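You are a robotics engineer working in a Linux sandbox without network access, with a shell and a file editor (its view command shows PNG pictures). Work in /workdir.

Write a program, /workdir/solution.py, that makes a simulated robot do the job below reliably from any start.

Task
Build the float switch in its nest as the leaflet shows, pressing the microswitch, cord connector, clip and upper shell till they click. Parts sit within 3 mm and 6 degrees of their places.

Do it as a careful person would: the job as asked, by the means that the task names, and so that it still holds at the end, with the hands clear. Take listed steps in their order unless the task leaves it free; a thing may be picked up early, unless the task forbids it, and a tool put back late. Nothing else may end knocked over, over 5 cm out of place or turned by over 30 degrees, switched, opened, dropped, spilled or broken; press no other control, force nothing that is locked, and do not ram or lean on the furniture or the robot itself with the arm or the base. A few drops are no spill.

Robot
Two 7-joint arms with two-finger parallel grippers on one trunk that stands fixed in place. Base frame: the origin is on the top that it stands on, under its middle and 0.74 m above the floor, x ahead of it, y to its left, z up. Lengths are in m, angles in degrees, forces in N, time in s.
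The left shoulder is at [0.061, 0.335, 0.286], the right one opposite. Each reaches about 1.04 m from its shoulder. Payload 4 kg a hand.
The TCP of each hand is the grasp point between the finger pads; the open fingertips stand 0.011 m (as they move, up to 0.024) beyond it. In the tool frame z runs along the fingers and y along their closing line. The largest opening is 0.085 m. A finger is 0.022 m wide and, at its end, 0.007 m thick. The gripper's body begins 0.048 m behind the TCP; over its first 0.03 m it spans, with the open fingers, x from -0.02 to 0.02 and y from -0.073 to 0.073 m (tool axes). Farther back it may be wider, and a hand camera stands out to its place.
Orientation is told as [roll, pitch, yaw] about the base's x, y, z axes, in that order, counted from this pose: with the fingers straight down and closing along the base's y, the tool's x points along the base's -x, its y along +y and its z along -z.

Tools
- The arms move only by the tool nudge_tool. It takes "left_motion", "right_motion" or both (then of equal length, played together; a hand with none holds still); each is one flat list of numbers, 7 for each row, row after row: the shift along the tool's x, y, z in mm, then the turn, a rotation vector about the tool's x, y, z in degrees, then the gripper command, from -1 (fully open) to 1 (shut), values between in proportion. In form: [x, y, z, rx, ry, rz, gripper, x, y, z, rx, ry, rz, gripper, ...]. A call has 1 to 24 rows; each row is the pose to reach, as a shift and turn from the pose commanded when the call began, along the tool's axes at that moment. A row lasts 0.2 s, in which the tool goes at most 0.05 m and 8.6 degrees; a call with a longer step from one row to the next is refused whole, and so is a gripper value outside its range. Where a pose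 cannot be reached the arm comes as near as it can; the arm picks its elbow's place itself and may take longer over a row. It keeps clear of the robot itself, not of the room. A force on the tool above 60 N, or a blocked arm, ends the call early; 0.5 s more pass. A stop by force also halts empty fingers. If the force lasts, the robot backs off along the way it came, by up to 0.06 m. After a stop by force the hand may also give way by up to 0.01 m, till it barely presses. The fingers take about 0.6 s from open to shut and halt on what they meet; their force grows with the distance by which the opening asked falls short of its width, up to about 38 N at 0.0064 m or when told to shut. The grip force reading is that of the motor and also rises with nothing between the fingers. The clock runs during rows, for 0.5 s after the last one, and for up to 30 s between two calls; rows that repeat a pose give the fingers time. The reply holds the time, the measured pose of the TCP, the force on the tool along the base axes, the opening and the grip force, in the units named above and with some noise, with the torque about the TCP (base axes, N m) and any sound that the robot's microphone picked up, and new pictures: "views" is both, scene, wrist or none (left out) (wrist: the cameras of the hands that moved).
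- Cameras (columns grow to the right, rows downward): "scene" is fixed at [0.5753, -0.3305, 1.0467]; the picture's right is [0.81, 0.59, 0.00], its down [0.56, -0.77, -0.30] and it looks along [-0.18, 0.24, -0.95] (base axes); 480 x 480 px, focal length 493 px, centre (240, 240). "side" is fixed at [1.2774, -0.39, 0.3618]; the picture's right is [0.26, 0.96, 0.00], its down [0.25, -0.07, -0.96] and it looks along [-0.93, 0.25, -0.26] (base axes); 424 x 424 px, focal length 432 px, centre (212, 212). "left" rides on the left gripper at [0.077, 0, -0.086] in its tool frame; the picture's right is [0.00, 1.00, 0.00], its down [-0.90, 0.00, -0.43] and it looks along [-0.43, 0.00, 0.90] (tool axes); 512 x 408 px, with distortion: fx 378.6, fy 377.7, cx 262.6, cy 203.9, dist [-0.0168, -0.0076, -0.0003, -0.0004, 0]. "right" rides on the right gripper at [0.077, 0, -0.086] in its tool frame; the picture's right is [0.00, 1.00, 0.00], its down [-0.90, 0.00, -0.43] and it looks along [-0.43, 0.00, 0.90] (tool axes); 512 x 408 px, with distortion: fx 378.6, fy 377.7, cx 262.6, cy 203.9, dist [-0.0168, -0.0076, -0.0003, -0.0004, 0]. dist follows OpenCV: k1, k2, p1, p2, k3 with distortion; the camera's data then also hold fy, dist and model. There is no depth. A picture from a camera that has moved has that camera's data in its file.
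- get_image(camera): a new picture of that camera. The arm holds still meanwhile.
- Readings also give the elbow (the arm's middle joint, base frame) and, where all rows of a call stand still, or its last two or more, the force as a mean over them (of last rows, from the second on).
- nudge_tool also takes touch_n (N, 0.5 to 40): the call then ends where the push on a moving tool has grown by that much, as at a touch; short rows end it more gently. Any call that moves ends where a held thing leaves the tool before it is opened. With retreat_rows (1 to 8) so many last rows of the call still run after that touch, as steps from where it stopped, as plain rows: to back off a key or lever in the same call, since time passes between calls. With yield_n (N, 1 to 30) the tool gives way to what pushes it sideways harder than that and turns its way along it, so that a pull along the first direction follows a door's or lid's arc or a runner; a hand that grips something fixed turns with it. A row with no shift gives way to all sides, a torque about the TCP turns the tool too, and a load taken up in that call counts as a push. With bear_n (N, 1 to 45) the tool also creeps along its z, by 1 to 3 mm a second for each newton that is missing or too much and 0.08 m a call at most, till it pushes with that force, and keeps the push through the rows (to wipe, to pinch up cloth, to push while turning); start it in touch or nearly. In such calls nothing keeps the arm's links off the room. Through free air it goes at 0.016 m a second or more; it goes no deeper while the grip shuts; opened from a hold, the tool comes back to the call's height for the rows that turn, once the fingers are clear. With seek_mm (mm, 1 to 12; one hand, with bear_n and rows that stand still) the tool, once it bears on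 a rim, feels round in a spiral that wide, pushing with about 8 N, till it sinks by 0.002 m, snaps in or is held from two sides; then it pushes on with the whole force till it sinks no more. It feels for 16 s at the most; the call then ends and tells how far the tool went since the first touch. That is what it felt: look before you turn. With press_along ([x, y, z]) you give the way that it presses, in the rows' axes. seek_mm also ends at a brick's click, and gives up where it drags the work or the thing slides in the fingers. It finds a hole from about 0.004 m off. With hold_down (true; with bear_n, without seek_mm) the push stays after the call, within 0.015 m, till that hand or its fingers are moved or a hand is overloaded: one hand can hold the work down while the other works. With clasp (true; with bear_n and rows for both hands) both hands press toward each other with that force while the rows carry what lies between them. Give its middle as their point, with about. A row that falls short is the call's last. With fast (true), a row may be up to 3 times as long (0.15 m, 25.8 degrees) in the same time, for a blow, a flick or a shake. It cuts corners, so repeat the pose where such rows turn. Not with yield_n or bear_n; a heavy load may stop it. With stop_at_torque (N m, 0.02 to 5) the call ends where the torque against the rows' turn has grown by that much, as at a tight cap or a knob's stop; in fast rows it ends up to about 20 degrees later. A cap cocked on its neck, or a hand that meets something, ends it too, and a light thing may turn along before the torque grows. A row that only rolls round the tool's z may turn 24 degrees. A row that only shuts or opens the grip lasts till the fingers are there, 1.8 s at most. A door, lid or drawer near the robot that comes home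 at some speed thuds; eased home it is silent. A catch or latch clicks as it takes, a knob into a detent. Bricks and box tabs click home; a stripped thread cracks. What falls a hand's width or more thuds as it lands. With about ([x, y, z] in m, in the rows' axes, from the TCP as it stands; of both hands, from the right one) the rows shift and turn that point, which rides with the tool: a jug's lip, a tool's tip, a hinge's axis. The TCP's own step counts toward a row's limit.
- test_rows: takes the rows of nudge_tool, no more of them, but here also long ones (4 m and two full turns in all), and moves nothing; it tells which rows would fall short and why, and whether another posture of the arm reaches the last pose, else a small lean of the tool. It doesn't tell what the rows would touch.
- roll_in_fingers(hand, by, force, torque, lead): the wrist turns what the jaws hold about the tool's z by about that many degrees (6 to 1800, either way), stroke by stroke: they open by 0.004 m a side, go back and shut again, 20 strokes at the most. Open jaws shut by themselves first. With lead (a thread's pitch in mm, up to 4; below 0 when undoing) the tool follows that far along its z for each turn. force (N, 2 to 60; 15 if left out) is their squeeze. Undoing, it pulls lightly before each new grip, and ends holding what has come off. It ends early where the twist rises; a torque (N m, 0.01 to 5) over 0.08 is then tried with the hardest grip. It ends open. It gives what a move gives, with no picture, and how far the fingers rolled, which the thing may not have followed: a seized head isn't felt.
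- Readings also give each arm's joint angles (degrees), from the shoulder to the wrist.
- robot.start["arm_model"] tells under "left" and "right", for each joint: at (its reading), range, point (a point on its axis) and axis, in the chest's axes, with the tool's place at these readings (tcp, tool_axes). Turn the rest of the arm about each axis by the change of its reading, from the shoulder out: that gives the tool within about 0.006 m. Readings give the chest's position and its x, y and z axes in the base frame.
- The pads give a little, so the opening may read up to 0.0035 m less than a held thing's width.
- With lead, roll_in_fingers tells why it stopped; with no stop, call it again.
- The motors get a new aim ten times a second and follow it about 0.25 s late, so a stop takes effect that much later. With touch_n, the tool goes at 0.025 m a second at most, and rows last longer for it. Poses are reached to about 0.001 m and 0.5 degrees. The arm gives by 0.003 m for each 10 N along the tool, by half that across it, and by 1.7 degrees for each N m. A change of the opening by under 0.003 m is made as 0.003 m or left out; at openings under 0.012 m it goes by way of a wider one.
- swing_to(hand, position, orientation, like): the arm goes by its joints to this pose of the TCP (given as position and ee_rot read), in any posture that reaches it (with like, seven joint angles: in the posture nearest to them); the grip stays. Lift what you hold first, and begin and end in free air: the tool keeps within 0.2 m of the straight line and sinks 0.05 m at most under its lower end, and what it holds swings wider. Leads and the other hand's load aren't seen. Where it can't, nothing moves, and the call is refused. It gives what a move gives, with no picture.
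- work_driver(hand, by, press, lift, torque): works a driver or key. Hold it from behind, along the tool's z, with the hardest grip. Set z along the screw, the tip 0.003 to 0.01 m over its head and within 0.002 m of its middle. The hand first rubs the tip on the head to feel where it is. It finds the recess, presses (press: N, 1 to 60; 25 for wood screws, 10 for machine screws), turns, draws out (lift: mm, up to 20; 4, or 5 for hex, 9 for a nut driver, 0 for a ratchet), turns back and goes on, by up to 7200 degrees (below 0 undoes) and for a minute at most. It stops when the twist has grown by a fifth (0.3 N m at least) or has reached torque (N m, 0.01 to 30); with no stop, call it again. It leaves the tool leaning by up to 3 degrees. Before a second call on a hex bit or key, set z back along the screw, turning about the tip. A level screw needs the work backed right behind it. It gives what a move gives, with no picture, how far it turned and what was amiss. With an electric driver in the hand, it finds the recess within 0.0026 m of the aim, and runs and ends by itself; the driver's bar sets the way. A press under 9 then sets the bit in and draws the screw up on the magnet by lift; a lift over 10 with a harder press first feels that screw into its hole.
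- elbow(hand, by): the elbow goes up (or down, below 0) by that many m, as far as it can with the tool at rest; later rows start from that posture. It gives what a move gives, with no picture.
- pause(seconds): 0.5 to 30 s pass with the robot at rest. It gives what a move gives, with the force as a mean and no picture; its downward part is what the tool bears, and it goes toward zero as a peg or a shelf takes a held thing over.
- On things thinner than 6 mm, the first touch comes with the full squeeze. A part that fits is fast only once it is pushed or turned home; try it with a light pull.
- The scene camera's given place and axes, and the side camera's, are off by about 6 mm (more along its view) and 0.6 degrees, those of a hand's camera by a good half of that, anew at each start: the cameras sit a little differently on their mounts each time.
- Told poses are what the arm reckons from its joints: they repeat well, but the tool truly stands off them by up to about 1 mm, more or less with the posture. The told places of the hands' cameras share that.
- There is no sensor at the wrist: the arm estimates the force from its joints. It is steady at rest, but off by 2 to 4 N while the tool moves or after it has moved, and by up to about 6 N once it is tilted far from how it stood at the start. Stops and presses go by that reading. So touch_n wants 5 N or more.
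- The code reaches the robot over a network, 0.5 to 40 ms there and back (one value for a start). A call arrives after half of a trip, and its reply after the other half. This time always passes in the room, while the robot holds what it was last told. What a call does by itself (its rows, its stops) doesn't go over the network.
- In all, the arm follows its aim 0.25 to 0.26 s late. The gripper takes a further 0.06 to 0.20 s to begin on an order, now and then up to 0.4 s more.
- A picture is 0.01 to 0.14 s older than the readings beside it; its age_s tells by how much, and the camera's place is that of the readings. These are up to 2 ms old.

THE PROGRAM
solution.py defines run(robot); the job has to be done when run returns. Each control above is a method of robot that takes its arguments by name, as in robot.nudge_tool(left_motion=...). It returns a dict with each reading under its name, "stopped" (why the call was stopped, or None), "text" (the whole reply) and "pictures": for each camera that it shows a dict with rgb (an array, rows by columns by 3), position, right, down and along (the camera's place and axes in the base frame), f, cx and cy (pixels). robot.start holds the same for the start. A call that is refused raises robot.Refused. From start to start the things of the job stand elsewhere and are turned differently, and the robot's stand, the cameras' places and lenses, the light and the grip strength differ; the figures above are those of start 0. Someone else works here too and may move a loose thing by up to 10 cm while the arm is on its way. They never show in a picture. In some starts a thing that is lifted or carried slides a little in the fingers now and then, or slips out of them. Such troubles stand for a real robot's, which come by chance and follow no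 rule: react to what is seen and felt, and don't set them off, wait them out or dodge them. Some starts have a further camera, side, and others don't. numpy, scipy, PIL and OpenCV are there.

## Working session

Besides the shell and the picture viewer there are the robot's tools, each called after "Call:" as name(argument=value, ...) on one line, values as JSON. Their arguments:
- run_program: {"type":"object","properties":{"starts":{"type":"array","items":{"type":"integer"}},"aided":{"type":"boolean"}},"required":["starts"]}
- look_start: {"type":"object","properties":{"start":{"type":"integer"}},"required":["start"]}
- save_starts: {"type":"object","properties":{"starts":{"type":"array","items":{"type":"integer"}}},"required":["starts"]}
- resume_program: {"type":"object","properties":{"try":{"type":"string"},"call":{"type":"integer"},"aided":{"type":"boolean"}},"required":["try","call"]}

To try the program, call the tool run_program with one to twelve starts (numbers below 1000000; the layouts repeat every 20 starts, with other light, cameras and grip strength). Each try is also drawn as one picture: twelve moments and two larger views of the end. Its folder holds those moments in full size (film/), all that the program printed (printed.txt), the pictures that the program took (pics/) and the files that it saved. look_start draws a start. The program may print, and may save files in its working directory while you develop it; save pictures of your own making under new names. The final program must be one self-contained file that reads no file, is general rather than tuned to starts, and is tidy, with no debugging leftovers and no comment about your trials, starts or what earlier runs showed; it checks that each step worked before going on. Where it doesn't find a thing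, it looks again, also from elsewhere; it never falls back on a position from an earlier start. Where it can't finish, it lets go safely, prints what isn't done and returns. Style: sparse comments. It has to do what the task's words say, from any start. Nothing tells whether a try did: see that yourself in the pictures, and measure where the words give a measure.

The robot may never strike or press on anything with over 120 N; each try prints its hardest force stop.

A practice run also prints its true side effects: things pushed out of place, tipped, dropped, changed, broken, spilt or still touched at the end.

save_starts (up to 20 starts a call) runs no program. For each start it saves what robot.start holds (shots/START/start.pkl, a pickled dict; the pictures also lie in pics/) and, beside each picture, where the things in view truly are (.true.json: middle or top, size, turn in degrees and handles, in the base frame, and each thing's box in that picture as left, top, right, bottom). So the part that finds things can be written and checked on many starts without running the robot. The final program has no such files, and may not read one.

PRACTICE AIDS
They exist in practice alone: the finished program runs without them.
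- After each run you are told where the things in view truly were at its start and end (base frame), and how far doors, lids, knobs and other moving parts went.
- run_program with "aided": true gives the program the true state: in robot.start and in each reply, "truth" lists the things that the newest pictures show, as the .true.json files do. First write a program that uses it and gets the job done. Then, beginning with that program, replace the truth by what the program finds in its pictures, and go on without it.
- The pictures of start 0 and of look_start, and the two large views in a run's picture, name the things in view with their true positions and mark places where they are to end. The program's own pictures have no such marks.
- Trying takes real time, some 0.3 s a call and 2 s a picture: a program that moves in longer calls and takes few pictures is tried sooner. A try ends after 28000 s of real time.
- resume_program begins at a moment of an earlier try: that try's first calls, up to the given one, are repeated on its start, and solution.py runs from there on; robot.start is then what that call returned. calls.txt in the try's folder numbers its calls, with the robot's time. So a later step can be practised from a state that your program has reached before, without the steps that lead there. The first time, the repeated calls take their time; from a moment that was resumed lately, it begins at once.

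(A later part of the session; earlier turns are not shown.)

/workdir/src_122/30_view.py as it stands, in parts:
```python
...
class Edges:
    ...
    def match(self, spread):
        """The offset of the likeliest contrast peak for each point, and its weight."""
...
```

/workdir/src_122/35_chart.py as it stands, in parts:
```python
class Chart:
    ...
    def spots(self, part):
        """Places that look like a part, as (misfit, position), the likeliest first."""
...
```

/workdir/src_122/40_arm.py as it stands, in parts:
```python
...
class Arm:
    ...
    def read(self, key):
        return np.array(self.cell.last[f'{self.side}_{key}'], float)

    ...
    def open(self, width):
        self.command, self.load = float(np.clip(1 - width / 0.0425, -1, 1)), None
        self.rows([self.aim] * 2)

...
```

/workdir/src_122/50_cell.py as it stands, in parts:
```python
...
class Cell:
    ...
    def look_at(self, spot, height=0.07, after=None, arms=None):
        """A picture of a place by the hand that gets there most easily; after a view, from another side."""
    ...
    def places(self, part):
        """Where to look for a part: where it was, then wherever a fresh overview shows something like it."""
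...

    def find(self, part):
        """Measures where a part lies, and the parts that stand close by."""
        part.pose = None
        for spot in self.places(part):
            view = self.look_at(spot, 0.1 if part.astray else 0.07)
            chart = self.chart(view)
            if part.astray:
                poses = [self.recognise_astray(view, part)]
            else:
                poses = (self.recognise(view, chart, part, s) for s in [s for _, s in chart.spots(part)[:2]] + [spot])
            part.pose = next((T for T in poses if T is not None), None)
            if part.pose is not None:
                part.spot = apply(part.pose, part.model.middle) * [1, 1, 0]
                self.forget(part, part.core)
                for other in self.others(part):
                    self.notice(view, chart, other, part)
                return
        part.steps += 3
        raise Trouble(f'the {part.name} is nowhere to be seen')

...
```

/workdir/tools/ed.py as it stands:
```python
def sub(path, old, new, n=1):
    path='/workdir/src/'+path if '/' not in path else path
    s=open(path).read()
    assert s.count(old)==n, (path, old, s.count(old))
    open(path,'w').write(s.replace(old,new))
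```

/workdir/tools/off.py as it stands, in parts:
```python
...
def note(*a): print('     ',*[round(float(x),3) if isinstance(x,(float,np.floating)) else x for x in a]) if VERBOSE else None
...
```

```bash
cd /workdir && cat > tools/recstat2.py <<'E'
import glob,re,numpy as np,sys,collections
S=collections.defaultdict(list); F=collections.defaultdict(list)
for d in sorted(glob.glob('/workdir/runs/*')):
    n=int(d.split('/')[-1].split('_')[0])
    if n<39: continue
    try: L=open(d+'/notes.txt').read().splitlines()
    except Exception: continue
    part=''; rec=[]
    for l in L:
        if l.startswith('====='): part=l[6:].rsplit(' ',2)[0]; rec=[]
        m=re.match(r'recognise (.*?) (\S+) \((\S+) (\S+) .*colour (\S+)',l)
        if m and m[1]==part: rec.append((float(m[2]),np.array([float(m[3]),float(m[4])]),float(m[5])))
        m=re.match(r'gripped \((\S+) (\S+)',l)
        if m and rec:
            p=np.array([float(m[1]),float(m[2])]); good=[r for r in rec if np.linalg.norm(r[1]-p)<6]
            if good: S[part].append((good[0][0],good[0][2],len(good),d[-12:]))
            F[part]+=[(r[0],r[2]) for r in rec if np.linalg.norm(r[1]-p)>30]
            rec=[]
for k in S:
    v=sorted(S[k]); print(k,len(v),np.percentile([x[0] for x in v],[0,2,10,50]).round(2),v[:4]); print('     false',sorted(F[k])[-5:])
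E
python3 tools/recstat2.py
```

```text
lower shell 168 [0.54 0.62 0.66 0.74] [(0.537, 1.587, 1, '046_start130'), (0.6, inf, 4, '070_start176'), (0.607, 0.184, 1, '070_start172'), (0.621, 0.1, 1, '100_start222')]
     false [(0.192, 11.467), (0.195, 8.262)]
microswitch 167 [0.54 0.59 0.64 0.74] [(0.544, 0.737, 1, '070_start172'), (0.587, 0.978, 1, '099_start217'), (0.592, 0.326, 1, '087_start185'), (0.593, 1.851, 1, '106_start193')]
     false []
cord connector 168 [0.33 0.39 0.42 0.55] [(0.328, 0.006, 3, '100_start222'), (0.368, 0.172, 3, '064_start164'), (0.384, 2.78, 7, '121_start247'), (0.388, 0.321, 3, '070_start183')]
     false [(0.252, 18.788), (0.263, 4.136), (0.264, 22.607), (0.294, 15.058), (0.309, 8.834)]
ball cage 169 [0.49 0.57 0.6  0.68] [(0.491, 1.646, 1, '070_start178'), (0.495, 1.137, 1, '099_start218'), (0.548, 1.298, 1, '064_start169'), (0.566, 0.356, 1, '/039_start84')]
     false [(0.008, 10.991), (0.014, 11.046), (0.02, 10.924), (0.047, 10.246), (0.118, 9.707)]
striker 167 [0.62 0.64 0.7  0.77] [(0.619, 1.691, 1, '106_start193'), (0.635, 1.548, 1, '070_start181'), (0.64, 3.808, 1, '064_start161'), (0.643, 1.282, 1, '122_start247')]
     false [(0.013, 18.183)]
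steel ball 172 [0.25 0.31 0.38 0.49] [(0.246, 2.363, 1, '070_start178'), (0.258, 2.332, 1, '046_start138'), (0.291, 1.223, 1, '041_start104'), (0.304, 1.556, 1, '070_start183')]
     false [(0.04, 18.29), (0.045, 11.801), (0.151, 0.692), (0.155, inf), (0.161, inf)]
clip 159 [0.54 0.59 0.62 0.72] [(0.537, 0.554, 1, '087_start184'), (0.539, 0.024, 1, '064_start164'), (0.58, 0.058, 1, '087_start185'), (0.592, 2.391, 1, '106_start161')]
     false []
upper shell 165 [0.66 0.79 0.85 0.91] [(0.657, 0.507, 1, '/040_start98'), (0.704, 0.308, 1, '087_start187'), (0.773, 0.825, 1, '040_start105'), (0.786, 0.368, 1, '106_start222')]
     false [(0.046, 18.239)]
```

```bash
cd /workdir && python3 - <<'E'
exec(open('tools/ed.py').read())
sub('50_cell.py', '''    def find(self, part):
        """Measures where a part lies, and the parts that stand close by."""
        part.pose = None
        for spot in self.places(part):
            view = self.look_at(spot, 0.1 if part.astray else 0.07)
            chart = self.chart(view)
            if part.astray:
''', '''    def close_looks(self, part):
        """Each of those places with a picture and its chart; what has the part's colour there, from a second side."""
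        for spot in self.places(part):
            with contextlib.suppress(Trouble):
                view = self.look_at(spot, 0.1 if part.astray else 0.07)
                chart = self.chart(view)
                yield spot, view, chart
                for misfit, spot in chart.spots(part)[:1]:
                    if misfit < 3 and not part.astray:
                        note('NOTE second side', misfit)  # dbg
                        view = self.look_at(spot, after=view)
                        yield spot, view, self.chart(view)

    def find(self, part):
        """Measures where a part lies, and the parts that stand close by."""
        part.pose = None
        for spot, view, chart in self.close_looks(part):
            if part.astray:
''')
E
awk 'length>120 && !/# dbg/' src/*.py; python3 tools/build.py
```

```text
2092 lines
```

Call:
run_program(starts=[247,222,164,183,240,256,257,258,259,260,261,262])

```text
start 247: the program ran to its end; ended at 481 s after 292 calls; force stops 0; side effects: none; picture: runs/123_start247/film.png
truly, at the start (base frame, m): lower shell middle [0.163, 0.049, 0.009], turned 22.0 degrees; ball cage middle [0.17, -0.044, 0.008], turned 35.0 degrees; striker middle [0.189, -0.11, 0.01], turned 60.0 degrees; steel ball middle [0.422, 0.036, 0.01], turned 55.0 degrees; microswitch middle [0.099, 0.134, 0.005], turned -166.0 degrees; cord connector middle [0.385, -0.237, 0.008], turned -70.0 degrees; cage clip middle [0.121, -0.172, 0.008], turned 24.0 degrees; upper shell middle [0.435, -0.084, 0.014], turned -114.0 degrees; leaflet middle [0.639, -0.073, 0.133], turned -87.0 degrees
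truly, at the end (base frame, m): lower shell middle [0.3, -0.052, 0.017], turned -90.0 degrees; ball cage middle [0.301, -0.035, 0.02], turned -90.0 degrees; striker middle [0.301, -0.056, 0.025], turned -90.0 degrees; steel ball middle [0.301, -0.031, 0.024], turned 44.0 degrees; microswitch middle [0.3, -0.075, 0.023], turned -90.0 degrees; cord connector middle [0.3, -0.11, 0.022], turned -90.0 degrees; cage clip middle [0.301, -0.035, 0.032], turned 90.0 degrees; upper shell middle [0.3, -0.052, 0.032], turned -91.0 degrees
Trouble: the lower shell slipped out of the fingers
The float switch is built.
END sim time 481.2 calls 292 real 466

start 222: the program ran to its end; ended at 353 s after 248 calls; force stops 0; side effects: none; picture: runs/123_start222/film.png
truly, at the start (base frame, m): lower shell middle [0.35, -0.112, 0.009], turned -92.0 degrees; ball cage middle [0.387, 0.141, 0.008], turned -87.0 degrees; striker middle [0.209, 0.006, 0.01], turned -44.0 degrees; steel ball middle [0.564, 0.045, 0.01], turned -83.0 degrees; microswitch middle [0.273, -0.054, 0.005], turned 0.0 degrees; cord connector middle [0.524, 0.041, 0.008], turned -58.0 degrees; cage clip middle [0.723, 0.064, 0.008], turned -30.0 degrees; upper shell middle [0.7, -0.053, 0.014], turned 21.0 degrees; leaflet middle [0.498, 0.31, 0.133], turned -5.0 degrees
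truly, at the end (base frame, m): lower shell middle [0.502, -0.05, 0.017], turned 0.0 degrees; ball cage middle [0.484, -0.049, 0.02], turned 0.0 degrees; striker middle [0.505, -0.049, 0.025], turned 0.0 degrees; steel ball middle [0.481, -0.049, 0.024], turned -83.0 degrees; microswitch middle [0.524, -0.05, 0.023], turned 0.0 degrees; cord connector middle [0.56, -0.05, 0.022], turned 0.0 degrees; cage clip middle [0.484, -0.049, 0.032], turned 0.0 degrees; upper shell middle [0.502, -0.05, 0.032], turned 0.0 degrees
The float switch is built.
END sim time 353.3 calls 248 real 373

start 164: the program ran to its end; ended at 409 s after 267 calls; force stops 0; side effects: none; picture: runs/123_start164/film.png
truly, at the start (base frame, m): lower shell middle [0.324, -0.122, 0.009], turned -131.0 degrees; ball cage middle [0.33, 0.086, 0.008], turned 59.0 degrees; striker middle [0.371, -0.033, 0.01], turned -122.0 degrees; steel ball middle [0.641, -0.205, 0.01], turned -66.0 degrees; microswitch middle [0.496, -0.166, 0.005], turned 162.0 degrees; cord connector middle [0.553, -0.14, 0.008], turned 41.0 degrees; cage clip middle [0.668, 0.073, 0.008], turned 80.0 degrees; upper shell middle [0.414, 0.084, 0.014], turned -93.0 degrees; leaflet middle [0.404, 0.276, 0.133], turned -6.0 degrees
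truly, at the end (base frame, m): lower shell middle [0.502, -0.05, 0.017], turned 0.0 degrees; ball cage middle [0.484, -0.05, 0.02], turned 0.0 degrees; striker middle [0.505, -0.049, 0.025], turned 0.0 degrees; steel ball middle [0.482, -0.05, 0.024], turned -66.0 degrees; microswitch middle [0.524, -0.05, 0.023], turned 0.0 degrees; cord connector middle [0.56, -0.049, 0.022], turned 0.0 degrees; cage clip middle [0.484, -0.05, 0.032], turned 0.0 degrees; upper shell middle [0.502, -0.05, 0.032], turned 0.0 degrees
Trouble: the cord connector is not as it was seen
The float switch is built.
END sim time 409.2 calls 267 real 383

start 183: the program ran to its end; ended at 1398 s after 807 calls; force stops 0; side effects: none; picture: runs/123_start183/film.png
truly, at the start (base frame, m): lower shell middle [0.366, -0.175, 0.009], turned -130.0 degrees; ball cage middle [0.321, -0.013, 0.008], turned -74.0 degrees; striker middle [0.319, 0.103, 0.01], turned -34.0 degrees; steel ball middle [0.739, 0.13, 0.01], turned -36.0 degrees; microswitch middle [0.38, -0.06, 0.005], turned 35.0 degrees; cord connector middle [0.524, -0.183, 0.008], turned 55.0 degrees; cage clip middle [0.537, 0.112, 0.008], turned 80.0 degrees; upper shell middle [0.639, 0.064, 0.014], turned 91.0 degrees; leaflet middle [0.592, 0.299, 0.133], turned -4.0 degrees
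truly, at the end (base frame, m): lower shell middle [0.502, -0.05, 0.017], turned 0.0 degrees; ball cage middle [0.48, -0.059, 0.027], turned 37.0 degrees; striker middle [0.498, -0.044, 0.026], turned 37.0 degrees; steel ball middle [0.484, -0.054, 0.03], turned -40.0 degrees; microswitch middle [0.525, -0.05, 0.023], turned 0.0 degrees; cord connector middle [0.56, -0.05, 0.022], turned 1.0 degrees; cage clip middle [0.482, -0.056, 0.039], turned 37.0 degrees; upper shell middle [0.288, -0.118, 0.014], turned 0.0 degrees
Trouble: the lower shell is not as it was seen
Trouble: the upper shell does not go in
Trouble: the upper shell does not go in
Trouble: the upper shell does not go in
Trouble: the upper shell does not go in
Trouble: the upper shell does not go in
Trouble: the upper shell does not go in
Trouble: the left hand met something on its way
Trouble: the right hand met something on its way
Not done: upper shell
END sim time 1397.8 calls 807 real 1446

start 240: the program ran to its end; ended at 527 s after 315 calls; force stops 0; side effects: none; picture: runs/123_start240/film.png
truly, at the start (base frame, m): lower shell middle [0.15, 0.067, 0.009], turned -81.0 degrees; ball cage middle [0.26, -0.038, 0.008], turned 13.0 degrees; striker middle [0.405, -0.215, 0.01], turned -114.0 degrees; steel ball middle [0.501, -0.2, 0.01], turned -26.0 degrees; microswitch middle [0.28, -0.171, 0.005], turned 154.0 degrees; cord connector middle [0.424, 0.046, 0.008], turned -91.0 degrees; cage clip middle [0.721, -0.03, 0.008], turned 28.0 degrees; upper shell middle [0.514, -0.35, 0.014], turned -64.0 degrees; leaflet middle [0.433, 0.254, 0.133], turned -5.0 degrees
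truly, at the end (base frame, m): lower shell middle [0.452, -0.1, 0.017], turned 0.0 degrees; ball cage middle [0.434, -0.1, 0.02], turned 1.0 degrees; striker middle [0.455, -0.1, 0.025], turned 1.0 degrees; steel ball middle [0.431, -0.1, 0.024], turned -28.0 degrees; microswitch middle [0.474, -0.1, 0.023], turned 0.0 degrees; cord connector middle [0.51, -0.1, 0.022], turned 0.0 degrees; cage clip middle [0.434, -0.1, 0.032], turned -180.0 degrees; upper shell middle [0.452, -0.1, 0.032], turned 0.0 degrees
Trouble: the ball cage slipped out of the fingers
The float switch is built.
END sim time 527.0 calls 314 real 485

start 256: the program ran to its end; ended at 535 s after 323 calls; force stops 0; side effects: none; picture: runs/123_start256/film.png
truly, at the start (base frame, m): lower shell middle [0.122, -0.034, 0.009], turned -33.0 degrees; ball cage middle [0.518, 0.071, 0.008], turned -35.0 degrees; striker middle [0.266, 0.011, 0.01], turned 175.0 degrees; steel ball middle [0.34, 0.066, 0.01], turned -15.0 degrees; microswitch middle [0.205, 0.11, 0.005], turned 5.0 degrees; cord connector middle [0.5, -0.227, 0.008], turned -11.0 degrees; cage clip middle [0.253, -0.083, 0.008], turned 26.0 degrees; upper shell middle [0.641, -0.102, 0.014], turned 105.0 degrees; leaflet middle [0.393, 0.261, 0.133], turned 3.0 degrees
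truly, at the end (base frame, m): lower shell middle [0.402, -0.05, 0.017], turned 0.0 degrees; ball cage middle [0.384, -0.05, 0.02], turned 0.0 degrees; striker middle [0.405, -0.05, 0.025], turned 1.0 degrees; steel ball middle [0.381, -0.05, 0.024], turned -15.0 degrees; microswitch middle [0.424, -0.05, 0.023], turned 0.0 degrees; cord connector middle [0.46, -0.05, 0.022], turned 0.0 degrees; cage clip middle [0.384, -0.05, 0.032], turned 0.0 degrees; upper shell middle [0.402, -0.05, 0.032], turned 0.0 degrees
Trouble: the lower shell is not as it was seen
Trouble: the lower shell slipped out of the fingers
Trouble: the lower shell slipped out of the fingers
The float switch is built.
END sim time 534.5 calls 323 real 512

start 257: the program ran to its end; ended at 399 s after 248 calls; force stops 0; side effects: none; picture: runs/123_start257/film.png
truly, at the start (base frame, m): lower shell middle [0.237, -0.215, 0.009], turned -153.0 degrees; ball cage middle [0.228, -0.037, 0.008], turned 174.0 degrees; striker middle [0.246, 0.037, 0.01], turned 39.0 degrees; steel ball middle [0.603, -0.134, 0.01], turned -58.0 degrees; microswitch middle [0.188, 0.02, 0.005], turned 32.0 degrees; cord connector middle [0.335, -0.267, 0.008], turned -166.0 degrees; cage clip middle [0.464, -0.175, 0.008], turned -143.0 degrees; upper shell middle [0.488, 0.031, 0.014], turned -61.0 degrees; leaflet middle [0.425, 0.257, 0.133], turned -8.0 degrees
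truly, at the end (base frame, m): lower shell middle [0.402, -0.1, 0.017], turned 0.0 degrees; ball cage middle [0.384, -0.1, 0.02], turned 0.0 degrees; striker middle [0.404, -0.1, 0.025], turned 0.0 degrees; steel ball middle [0.38, -0.1, 0.024], turned -58.0 degrees; microswitch middle [0.424, -0.1, 0.023], turned 0.0 degrees; cord connector middle [0.46, -0.1, 0.022], turned 0.0 degrees; cage clip middle [0.384, -0.1, 0.032], turned -180.0 degrees; upper shell middle [0.402, -0.1, 0.032], turned 0.0 degrees
Trouble: the ball cage is not as it was seen
The float switch is built.
END sim time 399.4 calls 248 real 391

start 258: the program ran to its end; ended at 378 s after 250 calls; force stops 0; side effects: none; picture: runs/123_start258/film.png
truly, at the start (base frame, m): lower shell middle [0.419, 0.093, 0.009], turned -31.0 degrees; ball cage middle [0.41, -0.291, 0.008], turned 68.0 degrees; striker middle [0.361, 0.008, 0.01], turned -75.0 degrees; steel ball middle [0.172, -0.244, 0.01], turned 33.0 degrees; microswitch middle [0.243, 0.118, 0.005], turned -42.0 degrees; cord connector middle [0.301, 0.019, 0.008], turned 66.0 degrees; cage clip middle [0.201, 0.056, 0.008], turned 124.0 degrees; upper shell middle [0.314, -0.427, 0.014], turned 11.0 degrees; leaflet middle [0.652, -0.092, 0.133], turned -84.0 degrees
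truly, at the end (base frame, m): lower shell middle [0.3, -0.152, 0.017], turned -90.0 degrees; ball cage middle [0.3, -0.134, 0.02], turned -90.0 degrees; striker middle [0.3, -0.155, 0.025], turned -90.0 degrees; steel ball middle [0.299, -0.131, 0.024], turned 163.0 degrees; microswitch middle [0.3, -0.175, 0.023], turned -90.0 degrees; cord connector middle [0.3, -0.21, 0.022], turned -90.0 degrees; cage clip middle [0.3, -0.134, 0.032], turned 90.0 degrees; upper shell middle [0.3, -0.152, 0.032], turned -90.0 degrees
The float switch is built.
END sim time 378.4 calls 250 real 378

start 259: the program ran to its end; ended at 389 s after 257 calls; force stops 0; side effects: none; picture: runs/123_start259/film.png
truly, at the start (base frame, m): lower shell middle [0.384, -0.19, 0.009], turned -65.0 degrees; ball cage middle [0.294, -0.211, 0.008], turned -40.0 degrees; striker middle [0.474, -0.254, 0.01], turned -18.0 degrees; steel ball middle [0.57, 0.016, 0.01], turned -27.0 degrees; microswitch middle [0.554, 0.079, 0.005], turned -58.0 degrees; cord connector middle [0.608, -0.203, 0.008], turned 94.0 degrees; cage clip middle [0.23, -0.009, 0.008], turned 26.0 degrees; upper shell middle [0.662, -0.059, 0.014], turned 115.0 degrees; leaflet middle [0.558, 0.25, 0.133], turned 11.0 degrees
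truly, at the end (base frame, m): lower shell middle [0.502, -0.1, 0.017], turned 0.0 degrees; ball cage middle [0.484, -0.1, 0.02], turned 0.0 degrees; striker middle [0.505, -0.101, 0.025], turned 0.0 degrees; steel ball middle [0.48, -0.1, 0.024], turned -27.0 degrees; microswitch middle [0.524, -0.1, 0.023], turned 0.0 degrees; cord connector middle [0.56, -0.1, 0.022], turned 0.0 degrees; cage clip middle [0.484, -0.1, 0.032], turned 0.0 degrees; upper shell middle [0.502, -0.1, 0.032], turned 0.0 degrees
Trouble: the clip is not as it was seen
The float switch is built.
END sim time 388.9 calls 256 real 372

start 260: the program ran to its end; ended at 427 s after 274 calls; force stops 0; side effects: none; picture: runs/123_start260/film.png
truly, at the start (base frame, m): lower shell middle [0.15, 0.067, 0.009], turned -81.0 degrees; ball cage middle [0.26, -0.038, 0.008], turned 13.0 degrees; striker middle [0.405, -0.215, 0.01], turned -114.0 degrees; steel ball middle [0.501, -0.2, 0.01], turned -26.0 degrees; microswitch middle [0.28, -0.171, 0.005], turned 154.0 degrees; cord connector middle [0.424, 0.046, 0.008], turned -91.0 degrees; cage clip middle [0.721, -0.03, 0.008], turned 28.0 degrees; upper shell middle [0.514, -0.35, 0.014], turned -64.0 degrees; leaflet middle [0.433, 0.254, 0.133], turned -5.0 degrees
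truly, at the end (base frame, m): lower shell middle [0.452, -0.1, 0.017], turned 0.0 degrees; ball cage middle [0.434, -0.1, 0.02], turned 0.0 degrees; striker middle [0.454, -0.1, 0.025], turned 0.0 degrees; steel ball middle [0.431, -0.1, 0.024], turned -26.0 degrees; microswitch middle [0.474, -0.1, 0.023], turned 0.0 degrees; cord connector middle [0.51, -0.1, 0.022], turned 0.0 degrees; cage clip middle [0.434, -0.1, 0.032], turned 0.0 degrees; upper shell middle [0.452, -0.1, 0.032], turned 0.0 degrees
The float switch is built.
END sim time 427.3 calls 274 real 413

start 261: the program ran to its end; ended at 400 s after 257 calls; force stops 0; side effects: none; picture: runs/123_start261/film.png
truly, at the start (base frame, m): lower shell middle [0.41, 0.081, 0.009], turned 147.0 degrees; ball cage middle [0.294, -0.182, 0.008], turned 87.0 degrees; striker middle [0.281, -0.077, 0.01], turned 38.0 degrees; steel ball middle [0.616, -0.081, 0.01], turned -126.0 degrees; microswitch middle [0.184, -0.176, 0.005], turned 151.0 degrees; cord connector middle [0.528, 0.001, 0.008], turned -111.0 degrees; cage clip middle [0.734, -0.087, 0.008], turned 59.0 degrees; upper shell middle [0.399, -0.247, 0.014], turned 166.0 degrees; leaflet middle [0.417, 0.258, 0.133], turned 3.0 degrees
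truly, at the end (base frame, m): lower shell middle [0.452, -0.1, 0.017], turned 0.0 degrees; ball cage middle [0.434, -0.1, 0.02], turned 0.0 degrees; striker middle [0.455, -0.1, 0.025], turned 1.0 degrees; steel ball middle [0.431, -0.1, 0.024], turned -126.0 degrees; microswitch middle [0.474, -0.1, 0.023], turned 1.0 degrees; cord connector middle [0.51, -0.1, 0.022], turned 0.0 degrees; cage clip middle [0.434, -0.1, 0.032], turned 0.0 degrees; upper shell middle [0.452, -0.1, 0.032], turned 1.0 degrees
The float switch is built.
END sim time 399.8 calls 257 real 404

start 262: the program ran to its end; ended at 395 s after 266 calls; force stops 0; side effects: none; picture: runs/123_start262/film.png
truly, at the start (base frame, m): lower shell middle [0.35, -0.112, 0.009], turned -92.0 degrees; ball cage middle [0.387, 0.141, 0.008], turned -87.0 degrees; striker middle [0.209, 0.006, 0.01], turned -44.0 degrees; steel ball middle [0.564, 0.045, 0.01], turned -83.0 degrees; microswitch middle [0.273, -0.054, 0.005], turned 0.0 degrees; cord connector middle [0.524, 0.041, 0.008], turned -58.0 degrees; cage clip middle [0.723, 0.064, 0.008], turned -30.0 degrees; upper shell middle [0.7, -0.053, 0.014], turned 21.0 degrees; leaflet middle [0.498, 0.31, 0.133], turned -5.0 degrees
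truly, at the end (base frame, m): lower shell middle [0.502, -0.05, 0.017], turned 0.0 degrees; ball cage middle [0.484, -0.05, 0.02], turned 0.0 degrees; striker middle [0.504, -0.05, 0.025], turned 0.0 degrees; steel ball middle [0.48, -0.05, 0.024], turned -82.0 degrees; microswitch middle [0.524, -0.05, 0.023], turned 0.0 degrees; cord connector middle [0.56, -0.05, 0.022], turned 0.0 degrees; cage clip middle [0.484, -0.05, 0.032], turned 0.0 degrees; upper shell middle [0.502, -0.05, 0.032], turned 0.0 degrees
Trouble: the ball cage is not as it was seen
The float switch is built.
END sim time 394.8 calls 266 real 395
```

```bash
cd /workdir && awk '/^===== clip/{p=1} p' runs/123_start183/notes.txt | grep -v "^in hand\|^push\|^track" | head -90 | cut -c1-190
```

```text
===== clip 286.1 185
recognise clip 0.66 (538.5 112.3 0.3 | 0.0 0.0 80.4) colour 0.03
grasp (0, 0) True left width 0.033 lie None
gripped (537.9 112.4 -0.2 | 0.0 -0.0 80.3) 0.67 width 0.033 in hand (0.0 0.1 -0.6 | 0.2 -0.1 0.1)
nest moved (-0.0 0.2 0.3 | 0.0 -0.0 0.0) 0.76 / lower shell (0.1 -0.2 0.0 | 0.0 -0.0 -0.0) 0.53 / ball cage (-0.1 0.2 0.0 | 0.0 -0.0 -0.2) 0.62
hover error (0.4 0.0 40.5 | -0.1 0.2 -0.0)
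nest moved (-0.0 -0.2 -0.1 | 0.0 -0.0 0.0) 0.76 / lower shell (-0.0 -0.1 -0.0 | 0.0 -0.0 0.0) 0.50 / ball cage (0.1 0.2 0.0 | -0.0 0.0 -0.1) 0.38
hover error (0.2 0.5 13.5 | -0.1 0.1 -0.0)
down (0.4 0.0 1.2 | -0.1 0.1 -0.1) [-0.8 -0.4  0.8] proud 1.266
nest moved (0.0 -0.2 -0.6 | 0.0 -0.0 0.0) 0.78 / lower shell (-0.1 -0.2 0.0 | 0.0 0.0 -0.1) 0.48 / ball cage (0.3 0.2 -0.0 | 0.0 0.0 -0.1) 0.22
built clip (1.0 0.1 1.2 | 0.0 -0.7 -0.0) 0.59 
   [nudge_tool t=324.8] stopped in row 13 (left hand): the force on the tool changed by as much as was asked; the commanded pose now lies on the row's line, as far along as the tool got
press touch (-0.1 -0.1 -0.1 | 0.1 0.0 0.0) [-1.4 -0.5  0.3]
   [nudge_tool t=328.6] heard: snap
===== upper shell 333.0 216
recognise upper shell 0.918 (639.4 65.3 0.2 | -0.0 0.0 90.6) colour 0.075
grasp (0, 0) True left width 0.057 lie None
gripped (639.1 65.1 0.6 | -0.1 -0.5 90.9) 0.81 width 0.057 in hand (0.2 -0.1 0.2 | -0.1 -0.5 -0.1)
SLID (0.6 -0.1 -1.7 | 0.0 0.1 -0.3) kept 0.611 free 0.847 px 1.985 
nest moved (-0.1 -0.0 0.6 | -0.0 -0.0 -0.1) 0.70 / lower shell (-0.7 -0.2 -0.0 | -0.0 -0.0 -0.1) 0.44 / ball cage (-0.3 0.2 -0.0 | 0.0 0.0 -0.1) 0.39
hover error (1.0 -0.1 54.4 | 0.1 -0.2 0.0)
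nest moved (0.0 0.2 -0.2 | -0.0 0.0 -0.0) 0.63 / lower shell (-1.3 -0.1 -0.0 | -0.0 -0.0 -0.2) 0.68 / ball cage (-0.1 0.2 0.0 | 0.0 0.0 -0.2) 0.00
hover error (-1.2 -0.0 25.4 | 0.1 -0.2 0.1)
SLID (0.1 0.1 2.1 | 0.0 -4.2 0.2) kept 0.493 free 0.923 px 2.895 
down (0.3 -0.1 4.4 | 0.2 -4.6 0.3) [-1.9  0.5  6.8] proud 8.307
nest moved (-0.1 -0.1 -0.2 | -0.0 0.0 -0.0) 0.63 / lower shell (-0.8 -0.3 0.0 | 0.0 0.0 -0.1) 0.62 / ball cage (-0.1 0.2 0.0 | 0.0 0.0 -0.2) 0.00
hover error (-0.4 0.4 24.2 | 0.2 -4.4 0.2)
nest moved (0.2 0.1 0.1 | -0.0 0.0 0.0) 0.70 / lower shell (-0.8 -0.3 0.0 | 0.0 0.0 -0.1) 0.00 / ball cage (-0.1 0.2 0.0 | 0.0 0.0 -0.2) 0.00
hover error (-2.4 0.1 25.2 | 0.1 0.0 0.1)
SLID (0.4 0.0 1.0 | 0.0 -2.8 0.0) kept 0.651 free 0.879 px 1.428 
down (0.9 0.4 2.8 | 0.0 -2.7 0.2) [-2.4 -0.7  5.4] proud 5.055
nest moved (-0.2 -0.1 -0.0 | -0.0 0.0 0.0) 0.72 / lower shell (-1.1 0.1 -0.0 | -0.0 -0.0 -0.2) 0.56 / ball cage (-0.1 0.2 0.0 | 0.0 0.0 -0.2) 0.00
hover error (0.3 0.9 26.2 | 0.1 -2.8 0.3)
nest moved (-0.0 0.2 0.3 | 0.0 0.0 -0.0) 0.81 / lower shell (-1.1 0.1 0.0 | 0.0 0.0 -0.2) 0.00 / ball cage (-0.1 0.2 0.0 | 0.0 0.0 -0.2) 0.00
hover error (-2.4 -0.0 25.1 | -0.2 0.0 0.3)
SLID (0.8 0.0 1.4 | -0.0 -4.5 0.0) kept 0.423 free 0.893 px 2.032 
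down (0.7 -0.1 4.0 | -0.2 -4.7 0.3) [-1.6  1.8  7.8] proud 8.046
nest moved (-0.1 -0.2 0.0 | -0.0 0.0 0.0) 0.79 / lower shell (-2.0 0.1 -0.0 | 0.0 -0.0 -0.3) 0.56 / ball cage (-0.1 0.2 0.0 | 0.0 0.0 -0.2) 0.00
hover error (1.7 -1.1 23.2 | -0.2 -4.5 0.3)
nest moved (-0.3 -0.0 -0.0 | -0.0 0.0 -0.0) 0.82 / lower shell (-2.0 0.1 0.0 | 0.0 0.0 -0.3) 0.00 / ball cage (-0.1 0.2 0.0 | 0.0 0.0 -0.2) 0.00
hover error (-1.9 -0.1 26.1 | 0.1 0.0 -0.1)
SLID (0.7 0.0 1.4 | 0.0 -4.5 0.0) kept 0.397 free 0.861 px 1.806 
down (0.8 -0.6 3.8 | 0.1 -4.7 -0.0) [-1.2  0.6  4.4] proud 7.813
nest moved (0.1 0.1 -0.0 | -0.0 0.0 0.0) 0.84 / lower shell (-2.0 0.1 0.0 | 0.0 0.0 -0.3) 0.00 / ball cage (-0.1 0.2 0.0 | 0.0 0.0 -0.2) 0.00
hover error (-0.3 0.6 24.0 | 0.1 -4.5 -0.1)
nest moved (-0.0 0.1 0.2 | -0.0 0.0 -0.0) 0.91 / lower shell (-2.0 0.1 0.0 | 0.0 0.0 -0.3) 0.00 / ball cage (-0.1 0.2 0.0 | 0.0 0.0 -0.2) 0.00
hover error (-2.6 0.2 25.6 | -0.0 -0.2 -0.2)
SLID (0.7 0.0 1.4 | 0.0 -4.3 0.0) kept 0.417 free 0.875 px 1.787 
down (1.1 -0.2 3.5 | 0.0 -4.6 -0.1) [-1.2  0.3  5.3] proud 7.387
nest moved (-0.0 -0.3 -0.1 | -0.0 0.0 0.0) 0.91 / lower shell (-2.0 0.1 -0.0 | 0.0 0.0 -0.3) 0.00 / ball cage (-0.1 0.2 0.0 | 0.0 0.0 -0.2) 0.00
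hover error (1.6 0.2 24.1 | 0.0 -4.4 -0.2)
SLID (0.7 0.0 -0.3 | -0.0 -0.2 -0.0) kept 0.561 free 0.906 px 1.734 
nest moved (-0.1 0.3 0.0 | 0.0 0.0 0.0) 0.94 / lower shell (-2.0 0.1 -0.0 | 0.0 0.0 -0.3) 0.00 / ball cage (-0.1 0.2 0.0 | 0.0 0.0 -0.2) 0.00
hover error (-1.9 0.1 25.5 | -0.1 -0.1 -0.3)
nest moved (-0.2 -0.2 0.3 | -0.0 0.0 -0.0) 0.95 / lower shell (-2.0 0.1 0.0 | 0.0 0.0 -0.3) 0.00 / ball cage (-0.1 0.2 0.0 | 0.0 0.0 -0.2) 0.00
hover error (-2.6 0.5 25.8 | -0.1 -0.2 -0.2)
SLID (0.6 -0.0 1.9 | 0.0 -4.8 -0.0) kept 0.265 free 0.919 px 2.091 
down (0.8 0.0 2.3 | -0.1 -5.2 -0.3) [-2.   0.7  1.3] proud 6.647
nest moved (0.0 -0.1 -0.1 | 0.0 0.0 -0.0) 0.96 / lower shell (-2.0 0.1 -0.0 | 0.0 0.0 -0.3) 0.00 / ball cage (-0.1 0.2 0.0 | 0.0 0.0 -0.2) 0.00
hover error (-1.8 0.3 25.7 | -0.1 -5.0 -0.2)
nest moved (-0.0 -0.1 -0.2 | -0.0 -0.0 0.1) 0.95 / lower shell (-2.0 0.1 0.0 | 0.0 0.0 -0.3) 0.00 / ball cage (-0.1 0.2 0.0 | 0.0 0.0 -0.2) 0.00
hover error (-2.6 0.2 25.9 | -0.2 -0.1 -0.3)
SLID (0.7 -0.0 1.5 | -0.0 -4.4 -0.0) kept 0.42 free 0.927 px 1.485 
down (0.7 -0.7 3.1 | 0.1 -4.5 0.1) [-1.7  0.6  4.6] proud 6.875
nest moved (0.2 0.3 0.2 | -0.0 0.0 -0.0) 0.96 / lower shell (-2.0 0.1 0.0 | 0.0 0.0 -0.3) 0.00 / ball cage (-0.1 0.2 0.0 | 0.0 0.0 -0.2) 0.00
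hover error (2.7 0.0 24.8 | 0.1 -4.3 0.1)
nest moved (-0.2 -0.1 0.0 | -0.0 -0.0 0.0) 0.96 / lower shell (-2.0 0.1 0.0 | 0.0 0.0 -0.3) 0.00 / ball cage (-0.1 0.2 0.0 | 0.0 0.0 -0.2) 0.00
hover error (-2.8 0.5 25.9 | 0.0 0.1 0.1)
SLID (0.9 -0.0 1.9 | -0.0 -5.4 -0.1) kept 0.478 free 0.937 px 1.644 
down (0.9 -0.2 2.0 | 0.1 -5.5 -0.0) [-0.7  0.6  2.2] proud 6.604
TROUBLE Trouble('the upper shell does not go in') 462.9 295
===== upper shell 462.9 295
set down at (431.9 98.0 0.0 | 0.0 0.0 0.2)
===== upper shell 476.7 302
recognise upper shell 0.914 (431.8 97.9 0.4 | -0.0 0.0 -0.0) colour 0.541
grasp (0, 0) True right width 0.057 lie None
gripped (430.8 98.1 0.4 | -0.0 0.2 -0.7) 0.89 width 0.057 in hand (0.1 -0.1 -0.5 | -0.1 0.1 -0.2)
nest moved (-0.4 0.5 -0.5 | 0.0 -0.0 -0.3) 0.74 / lower shell (-2.1 0.0 -0.0 | 0.0 -0.0 -0.2) 0.31 / ball cage (-0.0 0.3 -0.0 | 0.0 -0.0 -0.3) 0.25
hover error (0.2 -0.4 56.8 | 0.0 0.1 0.2)
nest moved (-0.0 -0.1 0.1 | 0.0 0.0 -0.0) 0.83 / lower shell (-2.1 0.0 -0.0 | 0.0 -0.0 -0.2) 0.09 / ball cage (-0.1 0.2 0.0 | 0.0 0.0 -0.2) 0.00
hover error (-2.4 0.2 24.9 | 0.0 0.1 0.2)
   [nudge_tool t=517.7] stopped in row 6 (right hand): the force on the tool changed by as much as was asked; the commanded pose now lies on the row's line, as far along as the tool got
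SLID (0.5 0.3 1.8 | 0.0 -4.5 0.5) kept 0.578 free 0.952 px 2.02 
down (0.3 0.5 5.7 | 0.0 -4.6 0.7) [-2.6 -0.6  0.7] proud 9.513
nest moved (0.0 -0.0 -0.0 | 0.0 0.0 0.0) 0.80 / lower shell (-2.1 -0.0 0.0 | 0.0 -0.0 -0.1) 0.36 / ball cage (-0.1 0.2 0.0 | 0.0 0.0 -0.2) 0.00
hover error (0.1 0.5 26.8 | 0.0 -4.7 0.7)
nest moved (-0.0 -0.1 -0.0 | 0.0 0.0 -0.0) 0.75 / lower shell (-2.9 0.1 -0.0 | -0.0 -0.0 -0.3) 0.47 / ball cage (-0.1 0.2 0.0 | 0.0 0.0 -0.2) 0.00
hover error (-1.5 0.5 26.5 | 0.0 -0.2 0.2)
   [nudge_tool t=528.0] stopped in row 21 (right hand): the force on the tool changed by as much as was asked; the commanded pose now lies on the row's line, as far along as the tool got
down (-0.4 0.6 9.2 | 0.0 -0.3 0.2) [-0.8  1.7 -0.6] proud 9.529
```

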